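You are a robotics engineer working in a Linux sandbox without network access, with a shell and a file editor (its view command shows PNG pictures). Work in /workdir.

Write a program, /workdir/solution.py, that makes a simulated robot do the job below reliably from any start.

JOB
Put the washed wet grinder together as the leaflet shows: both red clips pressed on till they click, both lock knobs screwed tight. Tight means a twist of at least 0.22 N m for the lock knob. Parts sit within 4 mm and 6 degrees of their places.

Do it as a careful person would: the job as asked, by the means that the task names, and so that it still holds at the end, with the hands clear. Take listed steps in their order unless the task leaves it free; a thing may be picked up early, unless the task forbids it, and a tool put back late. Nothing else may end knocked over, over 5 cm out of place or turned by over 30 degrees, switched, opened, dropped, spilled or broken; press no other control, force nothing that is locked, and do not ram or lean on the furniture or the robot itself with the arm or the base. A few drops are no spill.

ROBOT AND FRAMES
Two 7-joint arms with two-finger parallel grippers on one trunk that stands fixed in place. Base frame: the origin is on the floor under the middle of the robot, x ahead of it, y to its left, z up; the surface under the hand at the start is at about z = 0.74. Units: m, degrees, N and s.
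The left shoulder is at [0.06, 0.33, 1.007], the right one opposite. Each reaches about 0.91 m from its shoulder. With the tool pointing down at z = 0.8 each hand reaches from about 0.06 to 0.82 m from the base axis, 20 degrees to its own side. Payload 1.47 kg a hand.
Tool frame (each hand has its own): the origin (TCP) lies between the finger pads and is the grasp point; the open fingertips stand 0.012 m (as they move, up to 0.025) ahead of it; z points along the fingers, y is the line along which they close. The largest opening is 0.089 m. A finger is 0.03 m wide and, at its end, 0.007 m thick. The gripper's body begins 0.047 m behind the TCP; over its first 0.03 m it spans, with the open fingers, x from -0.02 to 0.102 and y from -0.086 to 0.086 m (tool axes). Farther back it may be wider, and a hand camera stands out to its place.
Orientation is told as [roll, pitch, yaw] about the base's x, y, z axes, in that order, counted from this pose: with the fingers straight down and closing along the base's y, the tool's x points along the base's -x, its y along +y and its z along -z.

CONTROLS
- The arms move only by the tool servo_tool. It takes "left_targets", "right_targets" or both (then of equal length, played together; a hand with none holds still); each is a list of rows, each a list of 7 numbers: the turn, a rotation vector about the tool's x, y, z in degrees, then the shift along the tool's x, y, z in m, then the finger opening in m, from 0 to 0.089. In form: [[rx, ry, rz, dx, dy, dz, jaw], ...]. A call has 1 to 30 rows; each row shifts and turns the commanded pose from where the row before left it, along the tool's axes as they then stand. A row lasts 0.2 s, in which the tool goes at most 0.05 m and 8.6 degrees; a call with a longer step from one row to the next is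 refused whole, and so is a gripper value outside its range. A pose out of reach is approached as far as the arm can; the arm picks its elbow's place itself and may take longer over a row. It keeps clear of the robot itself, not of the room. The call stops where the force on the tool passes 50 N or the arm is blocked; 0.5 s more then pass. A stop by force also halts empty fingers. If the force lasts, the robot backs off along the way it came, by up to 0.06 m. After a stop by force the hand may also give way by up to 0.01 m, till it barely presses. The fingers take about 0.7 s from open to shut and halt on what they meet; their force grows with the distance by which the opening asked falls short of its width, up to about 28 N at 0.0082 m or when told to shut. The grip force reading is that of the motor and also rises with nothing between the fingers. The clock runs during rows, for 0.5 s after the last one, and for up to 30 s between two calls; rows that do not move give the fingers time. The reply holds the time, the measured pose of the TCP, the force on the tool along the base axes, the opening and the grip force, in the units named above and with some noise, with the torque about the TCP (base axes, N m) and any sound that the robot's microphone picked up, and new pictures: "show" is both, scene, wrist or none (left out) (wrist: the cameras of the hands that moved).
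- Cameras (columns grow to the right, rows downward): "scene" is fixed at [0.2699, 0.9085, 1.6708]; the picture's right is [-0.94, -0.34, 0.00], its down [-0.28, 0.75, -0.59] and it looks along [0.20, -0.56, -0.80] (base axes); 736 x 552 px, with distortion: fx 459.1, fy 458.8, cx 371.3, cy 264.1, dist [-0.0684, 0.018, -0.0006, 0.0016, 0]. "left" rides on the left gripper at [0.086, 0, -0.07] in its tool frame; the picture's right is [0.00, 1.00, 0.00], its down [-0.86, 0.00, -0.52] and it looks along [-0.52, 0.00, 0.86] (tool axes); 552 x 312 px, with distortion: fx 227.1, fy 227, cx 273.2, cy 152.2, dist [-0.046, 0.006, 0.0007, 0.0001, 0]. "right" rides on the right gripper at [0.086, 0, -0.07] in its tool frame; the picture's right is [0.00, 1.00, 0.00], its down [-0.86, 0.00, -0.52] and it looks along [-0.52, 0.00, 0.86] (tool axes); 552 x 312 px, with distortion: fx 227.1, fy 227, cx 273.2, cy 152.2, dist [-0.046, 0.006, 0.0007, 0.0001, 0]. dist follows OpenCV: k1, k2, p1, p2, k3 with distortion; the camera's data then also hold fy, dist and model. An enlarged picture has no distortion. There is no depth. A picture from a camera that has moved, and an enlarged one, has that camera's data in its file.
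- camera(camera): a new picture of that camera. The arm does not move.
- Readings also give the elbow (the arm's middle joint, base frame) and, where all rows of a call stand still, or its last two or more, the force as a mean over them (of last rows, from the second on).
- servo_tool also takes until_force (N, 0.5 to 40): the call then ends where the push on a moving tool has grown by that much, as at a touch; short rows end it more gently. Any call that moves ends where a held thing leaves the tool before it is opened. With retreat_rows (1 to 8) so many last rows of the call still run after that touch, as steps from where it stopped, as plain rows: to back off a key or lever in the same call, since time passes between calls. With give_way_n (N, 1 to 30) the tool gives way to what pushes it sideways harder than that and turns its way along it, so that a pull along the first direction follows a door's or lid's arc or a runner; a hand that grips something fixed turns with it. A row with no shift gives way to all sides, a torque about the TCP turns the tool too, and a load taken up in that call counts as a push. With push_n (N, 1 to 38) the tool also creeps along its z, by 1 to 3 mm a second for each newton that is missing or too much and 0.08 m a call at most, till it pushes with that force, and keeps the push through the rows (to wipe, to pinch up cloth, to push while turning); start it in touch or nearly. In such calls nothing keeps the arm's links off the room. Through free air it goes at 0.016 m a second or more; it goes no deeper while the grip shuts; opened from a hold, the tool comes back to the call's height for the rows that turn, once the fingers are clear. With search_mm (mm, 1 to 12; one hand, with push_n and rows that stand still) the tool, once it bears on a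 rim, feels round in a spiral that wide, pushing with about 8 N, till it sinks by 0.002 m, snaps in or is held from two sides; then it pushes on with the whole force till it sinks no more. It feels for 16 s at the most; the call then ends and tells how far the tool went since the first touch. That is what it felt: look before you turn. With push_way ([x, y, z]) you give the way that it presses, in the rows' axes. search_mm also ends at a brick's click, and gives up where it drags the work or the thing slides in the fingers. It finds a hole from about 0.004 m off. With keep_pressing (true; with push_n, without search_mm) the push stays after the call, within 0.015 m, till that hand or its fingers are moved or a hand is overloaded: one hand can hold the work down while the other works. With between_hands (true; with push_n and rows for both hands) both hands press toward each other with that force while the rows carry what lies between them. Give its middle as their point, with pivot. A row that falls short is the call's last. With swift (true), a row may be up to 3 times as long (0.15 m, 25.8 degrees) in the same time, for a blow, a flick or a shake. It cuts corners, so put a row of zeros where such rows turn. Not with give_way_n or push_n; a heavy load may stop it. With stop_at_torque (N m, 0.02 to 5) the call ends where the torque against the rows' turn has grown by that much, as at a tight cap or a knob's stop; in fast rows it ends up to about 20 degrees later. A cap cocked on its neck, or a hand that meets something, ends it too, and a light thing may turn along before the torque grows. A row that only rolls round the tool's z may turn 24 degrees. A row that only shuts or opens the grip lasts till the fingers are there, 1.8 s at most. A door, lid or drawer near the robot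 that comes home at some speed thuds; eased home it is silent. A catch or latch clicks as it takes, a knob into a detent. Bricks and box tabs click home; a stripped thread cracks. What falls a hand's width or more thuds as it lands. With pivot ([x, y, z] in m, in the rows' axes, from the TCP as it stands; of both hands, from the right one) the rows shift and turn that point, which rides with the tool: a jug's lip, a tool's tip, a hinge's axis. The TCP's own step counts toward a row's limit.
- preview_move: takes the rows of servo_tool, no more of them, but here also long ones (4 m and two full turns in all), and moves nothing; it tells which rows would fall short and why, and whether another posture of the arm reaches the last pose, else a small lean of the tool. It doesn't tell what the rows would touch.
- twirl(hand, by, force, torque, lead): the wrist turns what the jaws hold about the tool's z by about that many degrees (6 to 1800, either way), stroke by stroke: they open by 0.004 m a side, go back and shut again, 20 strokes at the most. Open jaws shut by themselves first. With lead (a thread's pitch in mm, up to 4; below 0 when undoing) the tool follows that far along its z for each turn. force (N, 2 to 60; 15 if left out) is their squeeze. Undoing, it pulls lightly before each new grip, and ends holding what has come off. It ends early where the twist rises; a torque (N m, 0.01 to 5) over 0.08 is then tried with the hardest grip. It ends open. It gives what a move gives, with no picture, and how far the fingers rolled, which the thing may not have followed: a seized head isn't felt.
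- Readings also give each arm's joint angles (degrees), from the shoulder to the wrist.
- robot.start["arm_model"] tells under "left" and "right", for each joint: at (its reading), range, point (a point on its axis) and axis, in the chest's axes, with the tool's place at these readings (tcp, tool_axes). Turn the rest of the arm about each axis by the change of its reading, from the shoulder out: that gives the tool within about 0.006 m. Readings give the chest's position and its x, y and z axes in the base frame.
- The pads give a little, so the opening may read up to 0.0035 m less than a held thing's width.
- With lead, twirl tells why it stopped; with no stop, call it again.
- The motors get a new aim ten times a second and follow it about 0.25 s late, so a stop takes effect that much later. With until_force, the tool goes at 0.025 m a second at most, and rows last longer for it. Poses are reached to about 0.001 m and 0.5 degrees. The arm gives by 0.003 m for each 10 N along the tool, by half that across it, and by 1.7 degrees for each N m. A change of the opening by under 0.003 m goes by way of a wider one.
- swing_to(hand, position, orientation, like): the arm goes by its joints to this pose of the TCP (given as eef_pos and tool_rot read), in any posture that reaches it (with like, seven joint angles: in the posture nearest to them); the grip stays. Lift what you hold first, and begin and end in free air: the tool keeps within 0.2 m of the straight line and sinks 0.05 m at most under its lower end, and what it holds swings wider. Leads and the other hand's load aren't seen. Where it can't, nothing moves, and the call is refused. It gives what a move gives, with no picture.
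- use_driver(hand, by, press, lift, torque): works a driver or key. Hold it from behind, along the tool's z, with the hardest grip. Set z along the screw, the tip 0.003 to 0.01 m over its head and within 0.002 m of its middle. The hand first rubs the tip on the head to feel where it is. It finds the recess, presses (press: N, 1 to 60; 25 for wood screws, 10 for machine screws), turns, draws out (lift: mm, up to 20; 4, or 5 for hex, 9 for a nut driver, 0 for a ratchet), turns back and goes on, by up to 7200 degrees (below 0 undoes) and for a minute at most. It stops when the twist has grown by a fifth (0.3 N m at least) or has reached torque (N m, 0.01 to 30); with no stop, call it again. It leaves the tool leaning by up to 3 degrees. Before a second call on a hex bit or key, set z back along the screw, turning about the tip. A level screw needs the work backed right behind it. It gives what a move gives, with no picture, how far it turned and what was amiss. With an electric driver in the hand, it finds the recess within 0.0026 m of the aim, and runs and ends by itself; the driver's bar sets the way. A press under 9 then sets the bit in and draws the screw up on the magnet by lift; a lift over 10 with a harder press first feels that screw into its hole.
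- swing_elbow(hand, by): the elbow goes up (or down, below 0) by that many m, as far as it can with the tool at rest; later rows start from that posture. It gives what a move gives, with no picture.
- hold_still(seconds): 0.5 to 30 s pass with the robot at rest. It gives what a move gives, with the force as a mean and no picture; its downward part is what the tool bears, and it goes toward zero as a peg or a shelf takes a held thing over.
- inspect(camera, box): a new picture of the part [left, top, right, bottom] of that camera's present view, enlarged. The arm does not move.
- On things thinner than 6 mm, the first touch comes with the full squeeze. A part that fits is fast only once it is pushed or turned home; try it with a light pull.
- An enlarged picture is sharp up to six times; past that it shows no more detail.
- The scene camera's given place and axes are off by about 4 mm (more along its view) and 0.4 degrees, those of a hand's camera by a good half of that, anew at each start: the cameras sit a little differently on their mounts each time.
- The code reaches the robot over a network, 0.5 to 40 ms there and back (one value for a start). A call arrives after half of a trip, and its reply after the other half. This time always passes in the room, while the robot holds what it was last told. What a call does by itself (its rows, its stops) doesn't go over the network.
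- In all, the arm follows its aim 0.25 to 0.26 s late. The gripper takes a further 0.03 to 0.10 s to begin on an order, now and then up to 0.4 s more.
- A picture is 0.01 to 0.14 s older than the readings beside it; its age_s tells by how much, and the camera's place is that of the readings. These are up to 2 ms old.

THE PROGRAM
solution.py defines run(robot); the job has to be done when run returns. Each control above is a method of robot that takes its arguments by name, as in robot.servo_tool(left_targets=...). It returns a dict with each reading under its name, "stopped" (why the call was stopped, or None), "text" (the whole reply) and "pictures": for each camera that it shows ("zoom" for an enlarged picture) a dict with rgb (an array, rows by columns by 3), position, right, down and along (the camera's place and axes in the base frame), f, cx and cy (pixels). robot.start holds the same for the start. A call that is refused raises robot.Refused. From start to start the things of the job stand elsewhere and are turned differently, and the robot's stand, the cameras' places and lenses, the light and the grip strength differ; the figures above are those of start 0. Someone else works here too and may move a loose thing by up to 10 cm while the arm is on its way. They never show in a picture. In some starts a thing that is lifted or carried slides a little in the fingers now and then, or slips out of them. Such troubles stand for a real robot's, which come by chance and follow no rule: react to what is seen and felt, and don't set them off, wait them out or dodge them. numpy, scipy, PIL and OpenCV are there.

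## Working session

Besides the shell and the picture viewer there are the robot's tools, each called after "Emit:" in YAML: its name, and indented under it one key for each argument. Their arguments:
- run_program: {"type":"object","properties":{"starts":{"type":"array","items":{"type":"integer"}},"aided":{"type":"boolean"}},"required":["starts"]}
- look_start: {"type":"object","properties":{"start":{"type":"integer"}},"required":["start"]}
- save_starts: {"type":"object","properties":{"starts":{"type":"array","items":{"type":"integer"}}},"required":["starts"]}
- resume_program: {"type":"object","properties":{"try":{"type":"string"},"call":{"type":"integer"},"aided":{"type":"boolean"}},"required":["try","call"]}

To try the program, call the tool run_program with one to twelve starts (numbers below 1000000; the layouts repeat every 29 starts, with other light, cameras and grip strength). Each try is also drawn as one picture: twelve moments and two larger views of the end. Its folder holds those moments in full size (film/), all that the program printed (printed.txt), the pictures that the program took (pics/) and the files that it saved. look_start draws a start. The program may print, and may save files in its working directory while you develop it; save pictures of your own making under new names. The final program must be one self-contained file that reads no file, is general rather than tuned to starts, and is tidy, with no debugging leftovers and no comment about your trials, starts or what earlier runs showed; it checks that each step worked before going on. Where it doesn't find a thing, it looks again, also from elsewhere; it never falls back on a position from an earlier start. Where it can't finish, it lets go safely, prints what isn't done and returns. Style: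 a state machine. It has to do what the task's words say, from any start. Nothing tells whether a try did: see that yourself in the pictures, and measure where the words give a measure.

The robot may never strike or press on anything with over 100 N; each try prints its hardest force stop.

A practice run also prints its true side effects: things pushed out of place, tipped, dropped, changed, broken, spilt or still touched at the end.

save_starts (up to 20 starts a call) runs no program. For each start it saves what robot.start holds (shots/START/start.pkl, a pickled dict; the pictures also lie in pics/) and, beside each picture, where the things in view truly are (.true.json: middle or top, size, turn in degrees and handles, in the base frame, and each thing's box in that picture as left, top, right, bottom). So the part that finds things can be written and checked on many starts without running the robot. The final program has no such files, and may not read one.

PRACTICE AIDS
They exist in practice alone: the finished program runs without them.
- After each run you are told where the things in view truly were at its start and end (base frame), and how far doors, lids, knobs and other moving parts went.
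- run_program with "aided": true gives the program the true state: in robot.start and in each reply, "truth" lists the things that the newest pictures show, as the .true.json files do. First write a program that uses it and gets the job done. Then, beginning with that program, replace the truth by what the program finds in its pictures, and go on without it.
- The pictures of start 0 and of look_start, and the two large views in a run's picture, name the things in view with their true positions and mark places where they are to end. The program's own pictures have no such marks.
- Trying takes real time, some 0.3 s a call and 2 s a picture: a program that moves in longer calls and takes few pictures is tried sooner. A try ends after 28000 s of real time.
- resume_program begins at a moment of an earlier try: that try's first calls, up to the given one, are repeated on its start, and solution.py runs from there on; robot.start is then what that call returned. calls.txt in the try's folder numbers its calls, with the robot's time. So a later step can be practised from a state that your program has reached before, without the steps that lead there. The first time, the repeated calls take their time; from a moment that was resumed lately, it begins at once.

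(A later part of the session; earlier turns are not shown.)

View /workdir/pics/a.png

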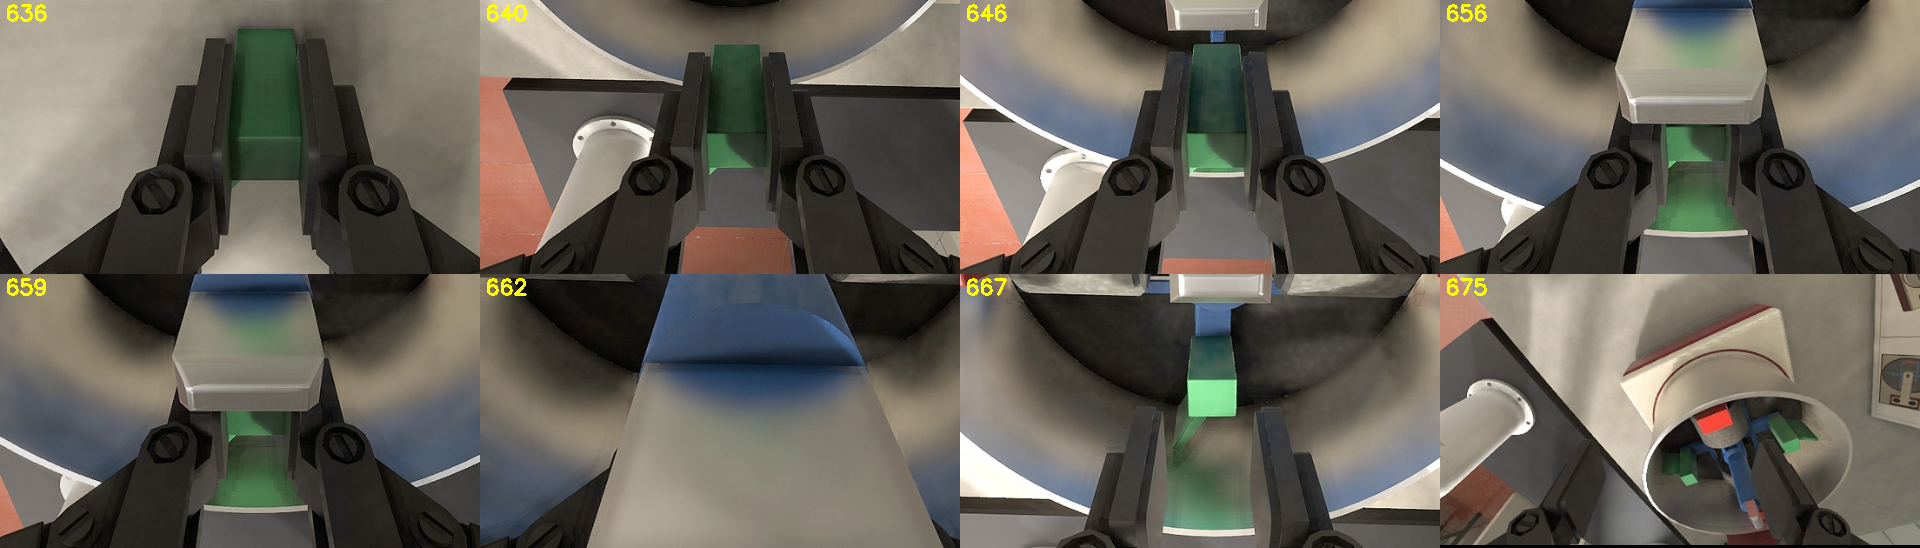

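```bash
cd /workdir; for s in 15 21; do echo "=== $s"; grep -E "^==|SETBACK|PLAN|tell_rest" runs/030_start$s/log.txt | grep -vE "== (approach|take|lift|carry|align|insert|settle|release|verify|choose|click|screw)" | cut -c1-190; done
```

```text
=== 15
== survey #0 n0 real 0 cpu 1
== calibrate #1 n58 real 97 cpu 18
 PLAN 1s black coupler right cost 3.3 pitch 0  from [294.1 286.3 -0.0] h89.5 l0.0 to [450.9 229.7 84.6] h90.0 l0.0
 PLAN 1s grinder drum left cost 0.6 pitch 0  from [315.1 488.7 -0.0] h148.6 l0.0 to [450.9 229.7 86.6] h135.0 l0.0
== roll_down #20 n194 real 308 cpu 26
 PLAN 3s white bush left cost 3.7 pitch 0  from [319.9 -57.6 -0.0] h2.7 l0.0 to [450.9 229.7 113.6] h-0.0 l0.0
 PLAN 1s roller cradle left cost 0.8 pitch 12  from [291.5 -182.5 -0.0] h91.3 l0.0 to [450.8 230.4 118.9] h90.0 l0.1
== search #35 n248 real 404 cpu 31
 PLAN 0s roller cradle left cost 0.8 pitch 12  from [252.1 -220.4 0.0] h93.5 l0.0 to [450.8 230.4 118.9] h90.0 l0.1
== examine #47 n302 real 505 cpu 40
 tell_rest 3.5s roller stone views 6 0.51 [421.8 -174.8 0.0] h162.2 l0.0 z[-0.0 0.0 1.0] up[-0.0 0.0 1.0] 
 PLAN 1s roller stone left cost 2.8 pitch 0  from [421.8 -174.8 0.0] h162.2 l0.0 to [451.0 279.5 113.3] h90.2 l0.1
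 PLAN 0s roller stone right cost 4.4 pitch 0  from [438.0 -80.3 -0.0] h87.7 l0.0 to [451.0 181.5 113.7] h-89.7 l0.0
 PLAN 1s red clip right cost 3.6 pitch 0  from [221.3 180.5 -0.0] h11.4 l0.0 to [451.3 151.5 173.5] h90.6 l0.1
 PLAN 1s red clip right cost 6.1 pitch 0 RELAY from [279.8 104.9 -0.0] h68.8 l0.0 to [417.0 -68.1 0.0] h-135.0 l0.0
== set_down #84 n454 real 823 cpu 52
== check_spot #86 n459 real 835 cpu 52
 PLAN 0s red clip left cost 2.8 pitch 12  from [415.4 -67.8 0.0] h-134.9 l0.0 to [448.8 310.0 173.9] h-89.0 l0.1
 PLAN 0s green wiper left cost 1.7 pitch 0  from [274.1 653.7 -0.0] h69.7 l0.0 to [390.9 230.3 126.9] h90.9 l0.1
 PLAN 0s green wiper left cost 1.8 pitch 0  from [484.5 706.2 -0.0] h39.2 l0.0 to [511.6 230.9 127.4] h-89.3 l0.2
 PLAN 0s drum lid left cost 0.3 pitch 0  from [563.2 480.4 0.0] h0.5 l0.0 to [451.2 230.3 189.2] h-0.0 l0.1
 PLAN 0s lock arm right cost 1.5 pitch 0  from [684.9 -60.9 -0.0] h-114.2 l0.0 to [450.9 229.7 221.6] h-90.0 l0.0
 PLAN 1s lock knob right cost 2.1 pitch 0  from [494.4 -297.2 -0.0] h-2.1 l0.0 to [483.9 57.6 234.5] h-0.0 l0.0
!! SETBACK stopped in row 16 (right hand): the held thing left the tool; the commanded pose is now the measured one
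== recover #143 n651 real 1228 cpu 58
== examine #144 n655 real 1232 cpu 58
 tell_rest 5.9s lock knob views 6 0.10 [494.8 62.6 225.7] h-4.5 l25.0 z[-0.3 0.2 0.9] up[0.4 -0.2 0.9] 
== search #145 n681 real 1272 cpu 64
== examine #147 n740 real 1420 cpu 102
 tell_rest 4.2s lock knob views 6 0.45 [393.4 300.9 114.9] h115.1 l9.6 z[-0.1 -0.1 1.0] up[0.0 -0.2 1.0] 
== search #148 n767 real 1450 cpu 107
== examine #150 n833 real 1588 cpu 145
 tell_rest 2.5s lock knob views 3 0.54 [251.9 -423.6 22.0] h-177.0 l180.0 z[-0.0 -0.0 -1.0] up[0.0 -0.0 -1.0] 
 PLAN 1s lock knob left cost 6.1 pitch 52 RELAY from [251.9 -423.6 22.0] h-177.0 l180.0 to [417.0 -79.1 19.1] h180.0 l90.0
== set_down #156 n867 real 1646 cpu 150
== check_spot #158 n872 real 1658 cpu 150
== examine #160 n872 real 1658 cpu 150
 tell_rest 3.6s lock knob views 6 0.56 [417.5 -77.6 15.7] h-86.5 l90.0 z[-0.0 1.0 -0.0] up[-1.0 -0.0 -0.0] 
 PLAN 3s lock knob right cost 9.9 pitch 0 RELAY from [417.5 -77.6 15.7] h-86.5 l90.0 to [424.8 -60.3 15.7] h47.8 l90.0
== set_down #166 n916 real 1741 cpu 158
== check_spot #168 n921 real 1755 cpu 158
== examine #170 n921 real 1755 cpu 158
 tell_rest 3.6s lock knob views 6 0.68 [423.7 -57.4 15.7] h-136.0 l90.0 z[-0.7 -0.7 0.0] up[-1.0 -0.0 0.0] 
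 PLAN 0s lock knob left cost 5.5 pitch 52 RELAY from [423.7 -57.4 15.7] h-136.0 l90.0 to [417.0 -68.1 0.6] h90.0 l0.0
== set_down #176 n969 real 1850 cpu 163
== check_spot #178 n974 real 1864 cpu 163
== examine #180 n974 real 1864 cpu 163
 tell_rest 4.3s lock knob views 6 0.55 [416.6 -68.4 0.6] h89.2 l0.0 z[0.0 -0.0 1.0] up[0.0 0.0 1.0] 
 PLAN 1s lock knob right cost 3.1 pitch 0  from [416.6 -68.4 0.6] h89.2 l0.0 to [417.9 57.7 234.5] h90.0 l0.0
 PLAN 0s lock knob right cost 3.3 pitch 0  from [322.4 -343.1 -0.0] h4.2 l0.0 to [483.9 57.6 234.5] h-0.0 l0.0
== finish #204 n1072 real 2676 cpu 171
=== 21
== survey #0 n0 real 0 cpu 0
== calibrate #1 n51 real 99 cpu 19
 PLAN 1s black coupler left cost 2.9 pitch 0  from [324.8 381.7 0.0] h11.2 l0.0 to [499.2 229.9 85.1] h-0.0 l0.0
 PLAN 1s grinder drum left cost 0.5 pitch 0  from [381.1 542.6 0.0] h132.6 l0.0 to [499.2 229.9 87.1] h135.0 l0.0
== roll_down #20 n181 real 291 cpu 26
 PLAN 6s white bush right cost 9.4 pitch 34 RELAY from [356.4 202.0 -0.0] h3.5 l0.0 to [373.7 -33.9 0.0] h-15.0 l0.0
!! SETBACK the fingers missed the white bush
== recover #26 n201 real 338 cpu 32
== search #27 n205 real 342 cpu 32
== examine #29 n221 real 364 cpu 36
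 tell_rest 1.4s white bush views 2 0.94 [366.1 207.6 -0.0] h-1.5 l0.0 z[-0.0 -0.0 1.0] up[0.0 0.0 1.0] 
 PLAN 5s white bush right cost 10.8 pitch 24  from [366.1 207.6 -0.0] h-1.5 l0.0 to [499.2 229.9 114.1] h-0.0 l0.0
 PLAN 0s roller cradle left cost 1.0 pitch 12  from [413.0 -233.8 -0.0] h-0.9 l0.0 to [499.5 230.3 121.0] h90.0 l0.1
 PLAN 1s roller stone left cost 4.0 pitch 0  from [694.1 158.5 -0.0] h82.3 l0.0 to [498.8 181.2 113.6] h90.4 l0.1
 PLAN 1s roller stone left cost 6.1 pitch 24 RELAY from [465.7 -44.7 -0.0] h151.9 l0.0 to [448.7 -108.9 0.0] h135.0 l0.0
== set_down #65 n348 real 613 cpu 49
== check_spot #67 n353 real 626 cpu 49
 PLAN 0s roller stone left cost 2.6 pitch 0  from [448.3 -111.0 -0.0] h135.0 l0.0 to [498.0 279.1 114.0] h90.2 l0.1
 PLAN 1s red clip left cost 2.0 pitch 0  from [303.5 -83.1 -0.0] h129.5 l0.0 to [499.0 150.2 172.9] h90.5 l0.1
 PLAN 0s red clip left cost 2.1 pitch 0  from [314.2 56.6 -0.0] h17.2 l0.0 to [497.4 309.3 172.5] h90.6 l0.0
== retry #98 n453 real 829 cpu 54
 PLAN 0s green wiper left cost 1.5 pitch 0  from [421.2 713.9 -0.0] h-87.5 l0.0 to [558.0 230.1 127.7] h-89.9 l0.1
 PLAN 0s green wiper left cost 2.6 pitch 0  from [403.0 806.1 -0.0] h-71.6 l0.0 to [437.9 229.6 127.2] h89.7 l0.1
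!! SETBACK stopped in row 10 (left hand): the held thing left the tool; the commanded pose is now the measured one
== recover #121 n525 real 978 cpu 56
== search #122 n529 real 983 cpu 56
== examine #124 n538 real 1006 cpu 60
 tell_rest 7.7s green wiper views 6 0.77 [598.7 768.2 10.3] h-69.5 l90.0 z[-0.9 -0.4 0.0] up[-1.0 0.2 0.0] 
 PLAN 0s green wiper left cost 8.8 pitch 52 RELAY from [598.7 768.2 10.3] h-69.5 l90.0 to [433.5 -91.3 0.1] h72.1 l0.0
== set_down #130 n581 real 1122 cpu 74
== check_spot #132 n586 real 1135 cpu 74
== examine #134 n586 real 1135 cpu 74
 tell_rest 6.9s green wiper views 6 0.75 [433.0 -95.4 0.0] h57.7 l0.0 z[-0.0 -0.0 1.0] up[0.0 -0.0 1.0] 
 PLAN 0s green wiper left cost 2.8 pitch 0  from [433.0 -95.4 0.0] h57.7 l0.0 to [437.9 229.6 127.2] h89.7 l0.1
 PLAN 0s drum lid left cost 0.3 pitch 0  from [620.4 499.3 0.0] h-2.0 l0.0 to [498.4 230.3 189.6] h-0.0 l0.1
 PLAN 0s lock arm right cost 1.5 pitch 0  from [685.0 -2.5 -0.0] h-88.3 l0.0 to [499.2 229.9 222.1] h-90.0 l0.0
 PLAN 1s lock knob right cost 2.1 pitch 0  from [589.6 -233.9 0.0] h0.4 l0.0 to [466.1 57.9 235.1] h-0.0 l0.0
 PLAN 0s lock knob right cost 2.1 pitch 0  from [561.6 -69.7 0.0] h3.8 l0.0 to [532.1 57.9 235.1] h-0.0 l0.0
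== finish #188 n793 real 2072 cpu 89
```

```bash
cd /workdir; cat src/d_arm.py
```

```text
# ---------------------------------------------------------------- the arms

WIDE = 0.089
CAMERA = pose((0.0856, 0, -0.07), np.array([[0, 1, 0], [-0.8558, 0, -0.5173], [-0.5173, 0, 0.8558]]).T)
REACH = 0.645
SHORT = "the arm fell short"


class Setback(Exception):
    """Something didn't go as it should."""


class Refusal(Setback):
    """The robot refused a call, and nothing moved."""


class Hand:
    """One arm: its readings, its kinematics and its moves."""

    def __init__(self, rig, side):
        self.rig, self.side = rig, side
        start = rig.robot.start
        model = start["arm_model"][side]
        chest = pose(start["chest position"], np.array(start["chest axes"]).T)
        self.home = np.radians(model["at"])
        self.limits = np.radians(model["range"])
        self.pivots = apply(chest, model["point"])
        self.axes = unit(np.array(model["axis"]) @ chest[:3, :3].T)
        self.crosses = np.array([np.cross(np.eye(3), axis) for axis in self.axes])
        self.rest = chest @ pose(model["tcp"], Rotation.from_matrix(np.array(model["tool_axes"]).T).as_matrix())
        self.shoulder = self.pivots[1]
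        self.mount = np.eye(4)
        self.jaw = WIDE
        self.bias = np.zeros(3)
        self.load = None
        self.calibrated = False
        self.park = tool_pose((0.33, 0.55, TABLE + 0.36) if side == "left" else (0.33, -0.38, TABLE + 0.4), 180)
        self.command = np.eye(4)
        self.lens = self.as_view(start["pictures"][side])
        self.command = self.tool

    # readings

    def reading(self, name):
        return self.rig.reply[f"{self.side}_{name}"]

    @property
    def tool(self):
        roll, pitch, yaw = self.reading("tool_rot")
        return tool_pose(self.reading("eef_pos") + self.bias, yaw, pitch, roll)

    @property
    def joints(self):
        return np.radians(self.reading("joint angles"))

    @property
    def width(self):
        return self.reading("grip_width")

    @property
    def force(self):
        return np.array(self.reading("contact_force"))

    def is_at(self, goal):
        return distance(self.tool, goal) < 0.006 and angle_between(self.tool, goal) < 2.5

    # kinematics

    def chain(self, joints):
        """The joints' pivots and axes, and the tool's pose."""
        change = (joints - self.home)[:, None, None]
        turns = np.eye(3) + np.sin(change) * self.crosses + (1 - np.cos(change)) * self.crosses @ self.crosses
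        axes, offset = np.eye(3), np.zeros(3)
        pivots, directions = np.zeros((7, 3)), np.zeros((7, 3))
        for i in range(7):
            pivots[i], directions[i] = axes @ self.pivots[i] + offset, axes @ self.axes[i]
            axes = axes @ turns[i]
            offset = pivots[i] - axes @ self.pivots[i]
        return pivots, directions, pose(offset, axes) @ self.rest

    def stretch(self, joints):
        return np.linalg.norm(self.chain(joints)[0][5] - self.shoulder)

    def solve(self, goal, joints, level_elbow=False, reach=REACH):
        """The joint angles for a tool pose that are nearest to those given, with the elbow bent; or None."""
        joints = joints.copy()
        joints[3] = max(joints[3], 0.6)
        for count in range(30):
            pivots, axes, tool = self.chain(joints)
            error = np.r_[goal[:3, 3] - tool[:3, 3], 0.25 * cv2.Rodrigues(goal[:3, :3] @ tool[:3, :3].T)[0][:, 0]]
            jacobian = np.c_[cross(axes, tool[:3, 3] - pivots), 0.25 * axes].T
            back = jacobian.T @ np.linalg.inv(jacobian @ jacobian.T + 1e-4 * np.eye(6))
            untwist = -joints[2] * np.eye(7)[2] * (level_elbow and count < 15)
            swivel = untwist - back @ (jacobian @ untwist)
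            if np.linalg.norm(error) < 1e-3 and np.abs(swivel).max() < 0.02:
                free = (joints[:6] > self.limits[:6, 0] + 0.1) & (joints[:6] < self.limits[:6, 1] - 0.1)
                return joints if free.all() and np.linalg.norm(pivots[5] - self.shoulder) < reach else None
            step = back @ error + swivel
            joints += step * min(1.0, 0.5 / np.abs(step).max())
        return None

    def posture(self, goal):
        """Joint angles for a tool pose with the elbow up, or None."""
        x, y, z = goal[:3, 3] - 0.247 * goal[:3, 2] - self.shoulder
        if math.hypot(x, y, z) > 0.73:
            return None
        joints = np.array([math.atan2(y, x) * self.axes[0, 2], 0.3, 0.0, 1.2, 0.0, 0.9, 0.0])
        _, axes, tool = self.chain(joints)
        joints[6] = math.atan2(cross(tool[:3, 0], goal[:3, 0]) @ axes[6], tool[:3, 0] @ goal[:3, 0])
        joints = self.solve(goal, joints, level_elbow=True)
        if joints is None:
            return None
        joints[6] = wrap(joints[6], 2 * np.pi)
        return joints if abs(joints[6]) < math.radians(160) else None

    def plain_postures(self, height):
        """Pairs of a pose, at that height with the tool pointing down, and its joint angles; the nearest come first."""
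        x, y, _ = self.tool[:3, 3] - self.shoulder
        ahead = shift(*self.shoulder[:2]) @ turn("z", math.degrees(math.atan2(y, x)))
        goals = [ahead @ tool_pose((radius, 0, height), spin) for radius in (0.46, 0.34) for spin in (90, 180, 270)]
        pairs = [(goal, joints) for goal in goals if (joints := self.posture(goal)) is not None]
        return sorted(pairs, key=lambda pair: np.linalg.norm(pair[1] - self.joints))

    def above(self, frame, height):
        """The pose lifted by that much; where the arm is too short for it, the tool leans outward."""
        x, y, _ = frame[:3, 3] - self.shoulder
        for angle in np.radians(range(0, 25, 4)):
            lifted = pose(frame[:3, 3] + height * UP, rotation(angle * unit(np.array([y, -x, 0]))) @ frame[:3, :3])
            joints = self.posture(lifted)
            if joints is not None and self.stretch(joints) < REACH - 0.01:
                return lifted
        return raised(frame, height)

    def levelled(self, joints):
        """The same tool pose with the elbow up; None if the elbow is about there, or the wrist can't turn that far."""
        pivots, _, tool = self.chain(joints)
        level = self.solve(tool, joints, level_elbow=True) if abs(joints[2]) < 1.2 else None
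        if level is None:
            level = self.posture(tool)
        if level is None or abs(level[6]) > math.radians(168):
            return None
        return level if np.linalg.norm(self.chain(level)[0][3] - pivots[3]) > 0.05 else None

    def links(self, joints):
        """Points along the middle of the arm, from the elbow to the gripper."""
        pivots, axes, tool = self.chain(joints)
        knee = apply(tool, [0, 0, -0.247])
        lines = [(pivots[2], pivots[3], 2), (pivots[3], pivots[5], 10), (pivots[5], knee, 3),
                 (knee, apply(tool, [0, 0, -0.19]), 3)]
        lines += [(pivots[i] - 0.03 * axes[i], pivots[i] + 0.03 * axes[i], 2) for i in (3, 5)]
        return np.concatenate([np.linspace(a, b, count) for a, b, count in lines])

    def outline(self, joints):
        """Like links, with the upper arm, the gripper and its camera."""
        pivots, _, tool = self.chain(joints)
        gripper = [[0, 0, -0.12], [0, 0.035, -0.05], [0, -0.035, -0.05], [0, 0, -0.02], [0.055, 0, -0.09]]
        return np.r_[np.linspace(self.shoulder, pivots[2], 6), self.links(joints), apply(tool, gripper)]

    def sweep(self, goal, goal_joints, bulge, level):
        """Poses from the present one to the goal, round the shoulder, the wrist turning the way its range allows.

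        The tool's lean goes round with the wrist, which keeps a load `level`, or else with the arm."""
        ends = []
        for frame, joints in ((self.tool, self.joints), (goal, goal_joints)):
            x, y, z = frame[:3, 3] - self.shoulder
            tilt = unit(cross(-UP, frame[:3, 2])) * (180 - lean(frame))
            bearing, yaw = math.atan2(y, x), heading(rotation(-np.radians(tilt)) @ frame[:3, :3] @ TOOL_DOWN)
            pivots = self.chain(joints)[0]
            forearm = pivots[5] - pivots[3]
            spin = math.degrees(math.atan2(forearm[1], forearm[0]) + joints[6] * self.axes[6, 2]) + 180
            tilt = apply(turn("z", -(yaw if level else math.degrees(bearing))), tilt)
            ends.append(np.array([math.hypot(x, y), bearing, z, spin + wrap(yaw - spin), *tilt]))
        first, change = ends[0], ends[1] - ends[0]
        length = math.hypot(change[0], (first[0] + change[0] / 2) * change[1], change[2], 2 * bulge)
        poses = []
        for share in np.linspace(0, 1, 2 + int(max(length / 0.02, np.abs(change[3:]).sum() / 10))):
            radius, bearing, z, yaw, *tilt = first + share * change
            radius += bulge * math.sin(math.pi * share)
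            tilt = apply(turn("z", yaw if level else math.degrees(bearing)), np.radians(tilt))
            position = self.shoulder + [radius * math.cos(bearing), radius * math.sin(bearing), z]
            poses.append(pose(position, rotation(tilt)) @ tool_pose((0, 0, 0), yaw))
        return poses

    # moves

    def servo(self, rows, **options):
        """Play rows. The joints land a little beside the commanded pose, so that pose is tracked by a running mean."""
        rows = [[float(value) for value in row] for row in rows]
        reply = self.rig.call("servo_tool", **{f"{self.side}_targets": rows}, **options)
        for row in rows:
            self.command = self.command @ pose(row[3:6], rotation(np.radians(row[:3])))
        if reply["stopped"] or distance(self.command, self.tool) > 3 * MM or angle_between(self.command, self.tool) > 1:
            self.command = self.tool
        elif np.any(np.array(rows)[:, :6]):
            self.command = between(self.command, self.tool, 0.3)
        return reply

    def use(self, control, **arguments):
        reply = self.rig.call(control, hand=self.side, **arguments)
        self.command = self.tool
        return reply

    def rows_along(self, poses, pace, spin=8.0):
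        """Rows through the poses from the present one; `pace` is the longest step, eased at both ends."""
        poses = [self.command] + list(poses)
        costs = [max(distance(a, b) / pace, angle_between(a, b) / spin, 1e-6) for a, b in zip(poses, poses[1:])]
        marks = np.r_[0, np.cumsum(costs)]
        steps = np.ones(max(1, math.ceil(marks[-1])))
        if pace > 0.012 and len(steps) > 1:
            steps = np.r_[0.5, np.ones(max(0, math.ceil(marks[-1] - 1.25))), 0.55, 0.2]
        rows, last = [], poses[0]
        for mark in np.cumsum(steps) / steps.sum() * marks[-1]:
            i = min(int(np.searchsorted(marks, mark)), len(poses) - 1)
            here = between(poses[i - 1], poses[i], (mark - marks[i - 1]) / costs[i - 1])
            step, last = inverse(last) @ here, here
            rows.append([*np.degrees(rotation_vector(step)), *step[:3, 3], self.jaw])
        return rows

    def follow(self, poses, pace=0.045, spin=8.0, **options):
        """Go through the poses; tells why the move ended early, or None."""
        rows = self.rows_along(poses, pace, spin)
        for first in range(0, len(rows), 30):
            reply = self.servo(rows[first:first + 30], **options)
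            if reply["stopped"] or "out of reach" in reply["text"]:
                return reply["stopped"] or SHORT
        return None

    def go(self, poses, pace=0.045, spin=8.0, **options):
        stopped = self.follow(poses, pace, spin, **options)
        if stopped:
            raise Setback(stopped)

    def feel(self, poses, pace, force):
        """Go through the poses till something is touched; tells whether it was."""
        stopped = self.follow(poses, pace, until_force=force)
        if stopped and "force" not in stopped:
            raise Setback(stopped)
        return bool(stopped)

    def press_down(self, force, rows, **options):
        way = [float(value) for value in -self.tool[2, :3]]
        self.servo([[0] * 6 + [self.jaw]] * rows, push_n=force, push_way=way, **options)
        self.command = self.tool

    def wait(self, rows=1):
        self.servo([[0] * 6 + [self.jaw]] * rows)

    def raise_elbow(self):
        if self.levelled(self.joints) is not None:
            self.use("swing_elbow", by=0.15)

    def swing(self, goal, joints):
        """Go by the joints to a plain posture."""
        self.use("swing_to", position=(goal[:3, 3] - self.bias).tolist(), like=np.degrees(joints).tolist(),
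                 orientation=[0.0, 0.0, wrap(heading(goal) + 180)])

    def set_jaw(self, opening):
        self.jaw = float(np.clip(opening, 0, WIDE))
        return self.servo([[0] * 6 + [self.jaw]])

    # the camera

    def aim(self, point, range_, spin, outward):
        """The tool pose from which the camera looks straight at the point; the tool leans `outward` of the shoulder."""
        x, y, _ = point - self.shoulder
        frame = turn("z", math.degrees(math.atan2(y, x))) @ turn("y", -outward) @ tool_pose((0, 0, 0), spin)
        return shift(*(point - apply(frame @ CAMERA, [0, 0, range_]))) @ frame

    def as_view(self, picture):
        view = View(picture, self.mount)
        view.tool = view.stated @ inverse(CAMERA)
        change = view.tool[:3, 3] - self.tool[:3, 3]
        self.bias, self.command = self.bias + change, shift(*change) @ self.command
        view.screens = [(finger_shape(self.width, 1.2), view.tool)]
        return view

    def picture(self):
        return self.as_view(self.rig.call("camera", camera=self.side)["pictures"][self.side])

    def close_up(self, points):
        """An enlarged picture of the points, or None if they are out of view."""
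        lens = self.lens
        local = apply(inverse(self.tool @ CAMERA @ self.mount), points)
        pixels = np.stack(lens.pixels(*local[local[:, 2] > 0.02].T), -1)
        if not len(pixels):
            return None
        size = np.array([lens.width, lens.height])
        low, high = np.clip(pixels.min(0), 0, size), np.clip(pixels.max(0), 0, size)
        if (high - low).min() < 3:
            return None
        half = size / 2 * np.clip(((high - low) / size).max(), 1 / 6, 1)
        centre = np.clip((low + high) / 2, half, size - half)
        box = [int(value) for value in np.round(np.r_[centre - half, centre + half])]
        return self.as_view(self.rig.call("inspect", camera=self.side, box=box)["pictures"]["zoom"])


class Rig:
    """The robot, with its latest readings."""

    def __init__(self, robot):
        self.robot, self.reply, self.sounds = robot, robot.start, []
        self.hands = self.left, self.right = Hand(self, "left"), Hand(self, "right")

    def other(self, hand):
        return self.right if hand is self.left else self.left

    def call(self, control, **arguments):
        try:
            reply = getattr(self.robot, control)(**arguments)
        except self.robot.Refused as refusal:
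            raise Refusal(f"{control} was refused: {refusal}") from refusal
        self.reply = {**self.reply, **reply}
        self.sounds += [line for line in reply["text"].splitlines() if line.startswith("heard")]
        return reply
```

```bash
cd /workdir; cat src/e_bench.py
```

```text
# ---------------------------------------------------------------- room to move

LINK_RADIUS = 0.06
MOST_SLACK = 0.007
SIDE_ROOM = 0.51


def tangled(joints):
    """Whether the wrist is bent backward or turned over."""
    forearm, wrist = np.degrees(joints[4:6])
    return abs(forearm) > 110 or wrist < -25


class Bench:
    """What stands on the worktop, and the ways round it."""

    def __init__(self, rig):
        self.rig = rig
        self.things = [Thing(PEDESTAL, shift(*hand.shoulder[:2], TABLE)) for hand in rig.hands]
        self.places = np.zeros((0, 2))

    @property
    def extent(self):
        """The corners of the part of the worktop that things have been seen on."""
        return self.places.min(0), self.places.max(0)

    def note_places(self):
        middles = [thing.middle[:2] for thing in self.things if thing.kind is not PEDESTAL]
        self.places = np.r_[self.places, np.reshape(middles, (-1, 2))]

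    def all(self, kind):
        return [thing for thing in self.things if thing.kind is kind]

    def one(self, kind):
        return self.all(kind)[0]

    def loose(self, *kinds):
        return [thing for thing in self.things if thing.kind in (kinds or HANDLES) and not thing.support]

    def missing(self):
        """The kinds of which too few have been seen clearly."""
        return [kind for kind in LARGE + SMALL if sum(thing.score > CLEAR for thing in self.all(kind)) < kind.count]

    def shelves(self):
        """The large things on which a dropped part may land, each with the middle of a level top of it."""
        return [(thing, (thing.frame @ top)[:3, 3]) for kind, top in SHELVES for thing in self.all(kind)]

    def ground(self, thing):
        """The point under the thing's middle on the nearest shelf, or else on the worktop."""
        x, y, z = thing.middle
        levels = [top[2] for shelf, top in self.shelves()
                  if shelf is not thing and top[2] < z and shelf.gap([[x, y, top[2] - 4 * MM]], 0.01) < 0]
        return np.array([x, y, max(levels, default=TABLE)])

    def correct(self, thing, frame):
        """Take a new pose for a thing, and for all that is fitted on it."""
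        change = frame @ inverse(thing.frame)
        for rider in self.things:
            if rider.support is thing:
                self.correct(rider, change @ rider.frame)
        thing.frame = frame

    def screens(self, *skip):
        return [(thing.kind.bulk, thing.frame) for thing in self.things if thing not in skip]

    def gap(self, points, skip=(), cap=0.04):
        """The least distance from the points to any thing, or to the side of the work space."""
        low, high = points.min(0), points.max(0)
        side = min(-SIDE_ROOM, self.rig.right.reading("eef_pos")[1] - 0.12, self.places[:, 1].min(initial=0) - 0.17)
        gaps = [cap, low[1] - side]
        for thing in self.things:
            middle, size = thing.middle, np.linalg.norm(thing.kind.high - thing.kind.middle) + cap
            if thing not in skip and (low < middle + size).all() and (high > middle - size).all():
                gaps.append(thing.gap(points, cap))
        return min(gaps)

    def arms_apart(self, hand, joints, other_joints):
        lines = hand.outline(joints)[:, None] - self.rig.other(hand).outline(other_joints)
        return np.linalg.norm(lines, axis=2).min() - 2 * LINK_RADIUS

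    def arm_room(self, hand, joints, other_joints):
        """How much room the arm's links have to spare, from the things and from the other arm."""
        links = hand.links(joints)
        return min((self.arms_apart(hand, joints, other_joints) - 0.042) / 4, (links[:, 0].min() + 0.2) / 4,
                   self.gap(links, self.all(PEDESTAL) + [hand.load], 0.1) - LINK_RADIUS)

    def body(self, hand):
        """Points on the hand and on what it holds, in the tool's frame."""
        parts = list(hand_points(round(hand.width / MM)))
        if hand.load:
            parts.append(apply(hand.load.in_hand, hand.load.kind.bulk.point))
        return np.concatenate(parts)

    def floor(self, hand):
        """The height at which the hand is above any loose part, wherever that may have been put."""
        return max([TABLE] + [thing.top for thing in self.loose() if thing is not hand.load]) + 0.015

    def arch(self, hand, poses, margin):
        """The poses, lifted like a taut string over the floor and over what stands in the way."""
        body, floor, heights = self.body(hand), self.floor(hand), []
        for frame in poses:
            points = apply(frame, body)
            least = max(0.0, floor - points[:, 2].min())
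            lift = next((lift for lift in np.arange(least, 0.45, 0.012)
                         if self.gap(points + lift * UP, [hand.load]) >= margin), None)
            if lift is None:
                return None
            heights.append(frame[2, 3] + lift)
        lifted = [height > frame[2, 3] for height, frame in zip(heights, poses)]
        heights = [max([heights[i]] + [heights[k] for k in (i - 1, i + 1) if 0 <= k < len(poses) and lifted[k]])
                   for i in range(len(poses))]
        for i, k in itertools.combinations(range(len(poses)), 2):
            heights[i:k + 1] = np.maximum(heights[i:k + 1], np.linspace(heights[i], heights[k], k + 1 - i))
        descent = apply(poses[-1], body) + np.arange(0, heights[-1] - poses[-1][2, 3], 0.015)[:, None, None] * UP
        if any(self.gap(points, [hand.load]) < 4 * MM for points in descent):
            return None
        return [raised(frame, height - frame[2, 3]) for height, frame in zip(heights, poses)] + [poses[-1]]

    def legs(self, hand, poses, slack, may_tangle=True):
        """The poses, cut where the elbow has to be swung up again; None if the arm can't follow them."""
        joints, other_joints, legs = hand.joints, self.rig.other(hand).joints, [[]]
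        least = min(-slack, self.arm_room(hand, joints, other_joints) - MM)
        reach = max(REACH, hand.stretch(joints) + 4 * MM)
        twists = np.maximum(np.radians([120, 171]), np.abs(joints[4::2]) + 0.05)
        for count, frame in enumerate(poses):
            joints = hand.solve(frame, joints, reach=reach)
            if joints is None or (np.abs(joints[4::2]) > twists).any():
                return None
            if count > 1 and self.arm_room(hand, joints, other_joints) < least:
                return None
            legs[-1].append(frame)
            level = hand.levelled(joints) if count % 3 == 2 and count < len(poses) - 3 else None
            if level is not None:
                joints = level
                legs.append([])
        return legs if may_tangle or not tangled(joints) else None

    def route(self, hand, goal):
        """A clear way for the hand to the goal, in legs, or None."""
        goal_joints = hand.posture(goal)
        margins = (0.03, 0.0), (0.014, 0.003), (0.009, MOST_SLACK)
        levels = [True] if hand.load and hand.load.kind is DRUM or min(lean(hand.tool), lean(goal)) > 170 else [True, False]
        for (margin, slack), bulge, level in itertools.product(margins, (0.0, -0.08, 0.07, -0.16), levels):
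            poses = self.arch(hand, hand.sweep(goal, goal_joints, bulge, level), margin)
            legs = poses and self.legs(hand, poses, slack, tangled(hand.joints) or tangled(goal_joints))
            if legs:
                return legs
        return None

    def take_route(self, hand, goal):
        hand.raise_elbow()
        for poses in self.route(hand, goal) or ():
            stopped = hand.follow(poses, 0.035 if hand.load else 0.048, 7.0 if hand.load else 8.4)
            if stopped is SHORT:
                return
            if stopped:
                raise Setback(stopped)
            hand.raise_elbow()

    def can_swing(self, hand, goal, goal_joints):
        """Whether a swing is sure to be clear: it keeps within 0.2 m of the straight line and sinks 0.05 m at most."""
        ends, other_joints = np.array([hand.tool[:3, 3], goal[:3, 3]]), self.rig.other(hand).joints
        radius = distance(hand.tool, goal) / 2 + 0.25
        offsets = grid(radius, 0.02).reshape(-1, 3)
        lowest = ends[:, 2].min() - 0.05 - self.body(hand)[:, 2].max()
        swept = np.r_[ends.mean(0)[:2], lowest] + offsets[np.linalg.norm(offsets, axis=1) < radius]
        rooms = [self.arm_room(hand, joints, other_joints) for joints in np.linspace(hand.joints, goal_joints, 24)]
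        return (lowest > self.floor(hand) and self.gap(swept, self.all(PEDESTAL) + [hand.load]) > 0.01
                and min(rooms) > min(rooms[0], 0.0) - MM)

    def unwind(self, hand):
        """Rise, then swing by the joints to a plain posture; tells whether the hand has moved."""
        start, height = hand.tool, TABLE + 0.35 + self.body(hand)[:, 2].max()
        postures = hand.plain_postures(height)
        if not postures or np.abs(postures[0][1] - hand.joints).max() < 0.2 or (hand.load and hand.load.kind is DRUM):
            return False
        climb = height - start[2, 3]
        for rise in (climb, climb / 2, climb / 4) if climb > 0 else ():
            poses = [hand.above(start, share * rise) for share in (0.25, 0.5, 0.75, 1.0)]
            if self.legs(hand, poses, MOST_SLACK):
                hand.follow(poses, 0.03)
                break
        for goal, joints in postures:
            if self.can_swing(hand, goal, joints):
                with contextlib.suppress(Refusal):
                    hand.swing(goal, joints)
                    return True
        return not hand.is_at(start)

    def has_room(self, hand, goal):
        joints = hand.posture(goal)
        return (joints is not None and self.arm_room(hand, joints, self.rig.other(hand).joints) > -MOST_SLACK
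                and self.gap(apply(goal, self.body(hand)), [hand.load]) > 4 * MM)

    def travel(self, hand, goal):
        """Take the hand to the goal, if need be by way of a plain posture; tells whether it got there."""
        for _ in range(4) if not hand.is_at(goal) and self.has_room(hand, goal) else ():
            if tangled(hand.joints):
                self.unwind(hand)
            start = hand.tool
            self.take_route(hand, goal)
            if hand.is_at(goal) or (distance(hand.tool, start) < 0.05 and not self.unwind(hand)):
                break
        return hand.is_at(goal)

    def make_way(self, hand):
        """Park the hand that isn't about to work; where it has no way, the other one is parked first."""
        other = self.rig.other(hand)
        if not self.travel(other, other.park) and self.travel(hand, hand.park):
            self.travel(other, other.park)


# ---------------------------------------------------------------- grips

class Grip:
    """The tool's pose in a part's frame; the fingers shut across `width` and reach `depth` down beside the part."""

    def __init__(self, frame, width, depth, cost):
        self.frame, self.width, self.depth, self.cost = frame, width, depth, cost


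class Handle:
    """Where an upright part is gripped (mm, its own frame): the fingers shut across `width` at `centres`.

    They reach down to `lowest`; `yaws` are the ways the tool may face, `rolls` its turns round a stone's axle."""

    def __init__(self, width, centres, lowest, yaws, rolls=(0,)):
        self.width, self.centres, self.lowest = width * MM, np.array(centres) * MM, lowest * MM
        self.yaws, self.rolls = yaws, rolls

    def poses(self, pitch):
        for centre, yaw, roll in itertools.product(self.centres, self.yaws, self.rolls):
            frame = tool_pose((0, 0, 0), yaw, pitch)
            corners = apply(frame, [[x, 0, tip_reach(self.width)] for x in (-0.015, 0.015)]) + centre
            depth = (corners[:, 2].min() - self.lowest) / -frame[2, 2]
            yield shift(*centre) @ turn("x", roll) @ frame @ shift(z=depth)


ANY_WAY = range(0, 360, 15)
HANDLES = {  # the first one serves for fitting the part, the others only for moving it
    COUPLER: [Handle(56, [(0, 0, 8)], 2.5, ANY_WAY)],
    DRUM: [Handle(6, [(-100.5, 0, 100)], 74, (90, 270))],
    BUSH: [Handle(22, [(0, 0, 7)], 2.5, ANY_WAY)],
    CRADLE: [Handle(20, [(0, 0, 85)], 68, ANY_WAY)],
    STONE: [Handle(56, [(0, 0, 28)], 21.5, (0, 180)), Handle(56, [(0, 0, 28)], 21.5, (0, 180), (-24, -12, 12, 24)),
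            Handle(46, [(0, 0, 28)], 34, (90, 270))],
    CLIP: [Handle(27, [(-3, 0, 10), (3, 0, 10)], 4.5, (0, 180)), Handle(17, [(0, 0, 10)], 3, (90, 270))],
    WIPER: [Handle(17.6, [(0, -3, 33)], 20, (90, 270))],
    LID: [Handle(39, [(0, 0, 18)], 12, ANY_WAY)],
    ARM: [Handle(40, [(105, 0, 7), (80, 0, 7)], 2.5, (0, 180))],
    KNOB: [Handle(32, [(0, 0, 14)], 6, ANY_WAY)],
}
PITCHES = ((0,), (12, -12), (24, -24), (34, -34), (44, -44))


@functools.lru_cache(maxsize=None)
def upright_grips(kind, handles=None, tiers=None):
    """The grips by the first so many handles, at the first so many tiers of pitch."""
    return [Grip(frame, handle.width, kind.high[2] - handle.lowest, 0.8 * tier + 0.5 * rank)
            for rank, handle in enumerate(HANDLES[kind][:handles]) for tier, group in enumerate(PITCHES[:tiers])
            for pitch in group for frame in handle.poses(pitch)]


def pinch(kind, before, after, yaw, pitch, cost):
    """A grip on a part resting at `before` that lets it be set down as at `after`, and the pose to let go at; or None.

    A wiper may be caught askew, since that only turns it about its own length."""
    before, after = turn("z", yaw) @ before, turn("z", yaw) @ after
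    points, axes = apply(before, kind.look.point), tool_pose((0, 0, 0), 0, pitch)[:3, :3]
    across, askew = points[:, 1], 4 * MM if kind is WIPER else 0.05 * MM
    tips = apply(before, kind.middle) * [1, 0, 0] + [[x, 0, z] for x in np.arange(-0.024, 0.025, 1.5 * MM)
                                                     for z in np.arange(0, 0.04, MM)]
    corners = tips[:, None] + np.outer([-0.015, 0.015], axes[:, 0])
    drop = np.maximum(0, 2.4 * MM - apply(after @ inverse(before), corners)[..., 2].min(1))
    aside, _, behind = np.moveaxis((tips[:, None] - points) @ axes, 2, 0)
    caught = (np.abs(aside) < 0.016) & (behind > -MM)
    low, high = np.where(caught, across, 1).min(1), np.where(caught, across, -1).max(1)
    bite = np.minimum(*((behind * (np.abs(aside) < 0.013) * (np.abs(across - edge[:, None]) < askew)).max(1)
                        for edge in (low, high)))
    off_centre = np.abs((apply(before, kind.middle) - tips) @ axes[:, 0])
    sound = (bite > 5 * MM) & (drop < 0.01) & (corners[..., 2].min(1) > 2.4 * MM) & (high - low > 0.011)
    best = np.argmax(sound - np.abs(bite - 0.018) - 0.2 * off_centre - 2 * drop)
    if not sound[best]:
        return None
    width, tip = high[best] - low[best], tips[best] + [0, (low[best] + high[best]) / 2, 0]
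    frame = inverse(before) @ pose(tip, axes) @ shift(z=-tip_reach(width))
    return Grip(frame, width, points[:, 2].max() - corners[best, :, 2].min(), cost), raised(after, drop[best])


def swinging_pinches(kind, tilt, rolls):
    """Pinches that swing a fallen part up by as much as a quarter turn.

    The tool leans one way at first and the other way at last, less far to the side of its camera."""
    swing = tilt - 90 if tilt > 130 else min(tilt, 90)
    return list(filter(None, (pinch(kind, kind.resting(tilt, roll), kind.resting(tilt - swing, roll), yaw, share * swing, cost)
                              for roll in rolls for yaw, share, cost in ((0, 0.58, 0.0), (180, -0.42, 2.0)))))


def level_grips(kind, rest):
    """Grips for moving a fallen part as it lies."""
    found = (pinch(kind, rest, rest, yaw, pitch, 0.8 * tier + 0.5 * (yaw % 180 > 0))
             for tier, group in enumerate(PITCHES) for pitch in group for yaw in range(0, 360, 90))
    return [grip for grip, _ in filter(None, found)]


# ---------------------------------------------------------------- planning

IMPOSSIBLE = math.inf
RELEASE = 0.008
HOVER = 0.022
HANGING = 58.0
FALLEN = 30.0
DEAR = 8.0


def alike(kind, frame):
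    """The poses in which a part looks the same."""
    return [frame @ turn("z", angle) for angle in range(0, 360, kind.period or 15)]


class Move:
    """One part taken by one hand from where it lies to a target pose."""

    def __init__(self, cost, hand, thing, grip, opening, target):
        self.cost, self.hand, self.thing, self.grip = cost, hand, thing, grip
        self.opening, self.origin, self.target = opening, thing.frame, target


def cheapest(moves):
    return min(filter(None, moves), key=lambda move: move.cost, default=None)


class Planner:
    """Chooses hands, grips and places."""

    def __init__(self, bench):
        self.bench, self.rig = bench, bench.rig
        self.parked = {hand: hand.posture(hand.park) for hand in self.rig.hands}
        self.movers = dict.fromkeys(self.rig.hands, 2.5)
        self.failed = []

    def arm_cost(self, hand, tool, rise):
        """The cost of the arm's posture with the tool at this pose, and straight above it."""
        cost, parked = 0.0, self.parked[self.rig.other(hand)]
        for frame in (tool, raised(tool, rise)):
            joints = hand.posture(frame)
            if joints is None or abs(joints[6]) > math.radians(153) or self.bench.arm_room(hand, joints, parked) < 0:
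                return IMPOSSIBLE
            degrees = np.abs(np.degrees(joints))
            cost = max(cost, (max(0, degrees[6] - 120) / 30) ** 2 + (max(0, degrees[3] - 158) / 12) ** 2
                       + (max(0, 62 - degrees[3]) / 14) ** 2 + (max(0, degrees[4] - 50) / 30) ** 2
                       + (max(0, 10 - math.degrees(joints[5])) / 25) ** 2
                       + (max(0, 0.07 - self.bench.arms_apart(hand, joints, parked)) / 0.02) ** 2)
        return cost

    def hand_cost(self, tool, openings, thing, frame):
        """The cost of how near the hand comes to things, with `thing` standing at `frame`, and of a poor view."""
        tips, rest = (apply(tool, np.concatenate(points))
                      for points in zip(*(hand_points(round(opening / MM)) for opening in openings)))
        tips, rest = (np.r_[points, points + 0.018 * UP] for points in (tips, rest))
        tip_gap = self.bench.gap(tips, [thing], 0.012)
        rest_gap = min(self.bench.gap(rest, [thing], 0.02), Thing(thing.kind, frame).gap(apply(tool, PALM), 0.02),
                       rest[:, 2].min() - TABLE)
        if tip_gap < 1.2 * MM or rest_gap < 3.5 * MM or tips[:, 2].min() < TABLE + 1.5 * MM:
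            return IMPOSSIBLE
        slant = 180 - lean(tool @ CAMERA)
        return (max(0, 0.01 - tip_gap) / 0.005) ** 2 + (max(0, 0.016 - rest_gap) / 0.007) ** 2 + max(0, slant - 35) / 15

    def history_cost(self, hand, tool):
        """A hand that has failed costs more, and most with a grip like the one that it failed with."""
        return sum(1 + 2 * (angle_between(tool, tried) < 40) for other, tried in self.failed if other is hand)

    def pick_cost(self, hand, thing, grip):
        """The cost of taking the thing with this grip, and the best opening."""
        tool, width = thing.frame @ grip.frame, grip.width
        cost = self.arm_cost(hand, tool, 0.07) + self.history_cost(hand, tool)
        if cost == IMPOSSIBLE:
            return cost, None
        return min((cost + extra + self.hand_cost(tool, (width, width + spare), thing, thing.frame), width + spare)
                   for spare, extra in ((0.018, 0.0), (0.009, 0.6)))

    def put_cost(self, hand, thing, grip, target, rise):
        tool, openings = target @ grip.frame, (grip.width, grip.width + RELEASE)
        cost = self.arm_cost(hand, tool, rise)
        return cost if cost == IMPOSSIBLE else cost + self.hand_cost(tool, openings, thing, target)

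    def best_move(self, hands, thing, grips, targets, rise):
        """The best way to take the thing to any of the target poses, or None; `hands` maps each to its cost."""
        def outlay(way):
            return hands[way[0]] + way[1].cost

        best, least, puts = None, IMPOSSIBLE, {}
        for start, ways in itertools.groupby(sorted(itertools.product(hands, grips), key=outlay), outlay):
            picks = [(*self.pick_cost(hand, thing, grip), hand, grip) for hand, grip in ways if start < least]
            for (cost, opening, hand, grip), target in itertools.product(sorted(picks, key=lambda pick: pick[0]), targets):
                if start + cost < least:
                    key = (hand, grip.width, *np.round(target @ grip.frame, 3).flat)
                    if key not in puts:
                        puts[key] = self.put_cost(hand, thing, grip, target, rise)
                    total = start + cost + puts[key] + angle_between(thing.frame, target) / 600
                    if total < least:
                        best, least = Move(total, hand, thing, grip, opening, target), total
        return best

    def fitting(self, fitters, thing, seat, targets, tiers=4):
        """The best move that takes the thing straight to a seat, or None."""
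        if thing.kind is DRUM:
            return self.rolling_move(fitters, thing, targets)
        grips = upright_grips(thing.kind, 1, 1 if seat.thread else tiers)
        return self.best_move(fitters, thing, grips, targets, seat.entry + 0.014)

    def free_spots(self, thing):
        """Places among the parts with room round them, those in easy reach of both hands first."""
        low, high = self.bench.extent
        spots = [np.array([x, y, TABLE]) for x in np.arange(low[0] + 0.02, high[0], 0.025)
                 for y in np.arange(low[1], high[1], 0.025)]
        ring = np.c_[circle(thing.kind.radius, count=12), np.full(12, 0.005)]
        ring = np.r_[ring, ring * [0.5, 0.5, 1], [[0, 0, 0.005]]]
        ranked = []
        for spot in spots:
            room = self.bench.gap(spot + ring, [thing], 0.07)
            strain = sum((np.linalg.norm((spot - hand.shoulder)[:2]) - 0.48) ** 2 for hand in self.rig.hands)
            if room > 0.02 and spot[0] - thing.kind.radius > low[0] - 0.02:
                ranked.append((30 * strain + 20 * (0.07 - room), spot))
        kept = []
        for _, spot in sorted(ranked, key=lambda item: item[0]):
            if all(np.linalg.norm(spot - other) > 0.05 for other in kept):
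                kept.append(spot)
        return kept[:8]

    def relay(self, thing, rest, move_on, move_to):
        """A move (from `move_to`) that rests the thing at a free spot where `move_on` finds its next move, or None."""
        kind, origin, best = thing.kind, thing.frame, None
        angles = range(0, 360 if lean(rest) > FALLEN else kind.period or 1, 45)
        for spot in self.free_spots(thing):
            for staged in turned(kind, spot, angles, rest):
                thing.frame = staged
                onward = move_on()
                thing.frame = origin
                move = onward and (best is None or onward.cost < best.cost) and move_to(staged)
                if move:
                    move.cost += onward.cost
                    best = cheapest([best, move])
            if best:
                return best
        return None

    def staging(self, fitters, thing, seat, targets):
        """A move to a free spot from which an upright thing can be taken on to a seat, or None."""
        def move_to(staged):
            if thing.kind is DRUM:
                return self.rolling_move(self.movers, thing, alike(DRUM, staged))
            return self.best_move(self.movers, thing, upright_grips(thing.kind), alike(thing.kind, staged), 0.04)

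        return self.relay(thing, np.eye(4), lambda: self.fitting(fitters, thing, seat, targets, 2), move_to)

    def righting(self, thing):
        """A move that stands a fallen thing up, or lays an overturned one on its side; else one that turns it to suit."""
        kind, tilt = thing.kind, lean(thing.frame)
        roll = math.degrees(math.atan2(thing.frame[2, 1], -thing.frame[2, 0]))
        pinches = swinging_pinches(kind, tilt, range(0, 360, 90) if tilt > 170 else [roll])
        spots = self.free_spots(thing)

        def swing():
            moves = (cheapest(self.best_move(self.movers, thing, [grip], turned(kind, spot, range(0, 360, 30), after), 0.04)
                              for grip, after in pinches) for spot in spots)
            return next(filter(None, moves), None)

        direct = swing()
        if direct and direct.cost < DEAR + 4:
            return direct
        rest = kind.resting(tilt, roll)
        grips = level_grips(kind, rest)
        return cheapest([direct, self.relay(thing, rest, swing,
                                            lambda staged: self.best_move(self.movers, thing, grips, [staged], 0.04))])

    def clearing(self, thing):
        """A move that takes the loose part nearest to the thing away to a free spot, or None."""
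        points = apply(thing.frame, thing.kind.bulk.point)
        gaps = {other: other.gap(points, 0.05) for other in self.bench.loose()
                if other is not thing and other.kind is not DRUM and lean(other.frame) < FALLEN}
        for other in sorted((other for other in gaps if gaps[other] < 0.05), key=gaps.get):
            spots = [spot for spot in self.free_spots(other) if np.linalg.norm(spot - thing.middle) > other.kind.radius + 0.1]
            targets = [frame for spot in spots[:3] for frame in turned(other.kind, spot, range(0, 360, 60))]
            move = self.best_move(self.movers, other, upright_grips(other.kind), targets, 0.04)
            if move:
                return move
        return None

    def rolling_cost(self, hand, drum, frame, grip):
        """The cost of rolling the drum over its edge between standing at `frame` and hanging from the hand."""
        edge = apply(frame, [0.104, 0, -0.02])
        if edge[2] < TABLE:
            borne = edge[0] > self.bench.extent[0][0] - 0.02
        else:
            base = self.bench.one(BASE)
            borne = BASE.bulk.holds(apply(inverse(base.frame), [edge]), -0.011)[0]
        cost = self.hand_cost(frame @ grip.frame, (0.004, 0.024), drum, frame) if borne else IMPOSSIBLE
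        for angle in np.linspace(0, HANGING, 4):
            if cost < IMPOSSIBLE:
                points = apply(tipped(frame, angle), DRUM.bulk.point)
                points = points[(points[:, 2] > frame[2, 3] + 0.025) | (edge[2] < TABLE)]
                gap = self.bench.gap(points, [drum, self.bench.one(COUPLER)], 0.025)
                cost += IMPOSSIBLE if angle and gap < 0.004 else ((0.025 - gap) / 0.02) ** 2
                cost += self.arm_cost(hand, tipped(frame, angle) @ grip.frame, 0.1) / 4
        return cost

    def rolling_move(self, hands, drum, targets):
        """The drum is too heavy to be held level by friction, so it is rolled up, carried hanging and rolled down."""
        moves = []
        for hand, grip in itertools.product(hands, upright_grips(DRUM, 1, 1)):
            ups = [(self.rolling_cost(hand, drum, frame, grip) + self.history_cost(hand, frame @ grip.frame), frame)
                   for frame in alike(DRUM, drum.frame)]
            downs = [(self.rolling_cost(hand, drum, on_foot(target), grip), target) for target in targets]
            for (up, origin), (down, target) in itertools.product(ups, downs):
                if up + down < IMPOSSIBLE:
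                    cost = hands[hand] + up + down + angle_between(origin, target) / 200
                    moves.append(Move(cost, hand, drum, grip, 0.024, target))
                    moves[-1].origin = origin
        return cheapest(moves)


def on_foot(target):
    """Where the drum would stand on its foot; on the coupler it sits a little higher."""
    return raised(target, -3 * MM) if target[2, 3] > TABLE + 0.04 else target
```

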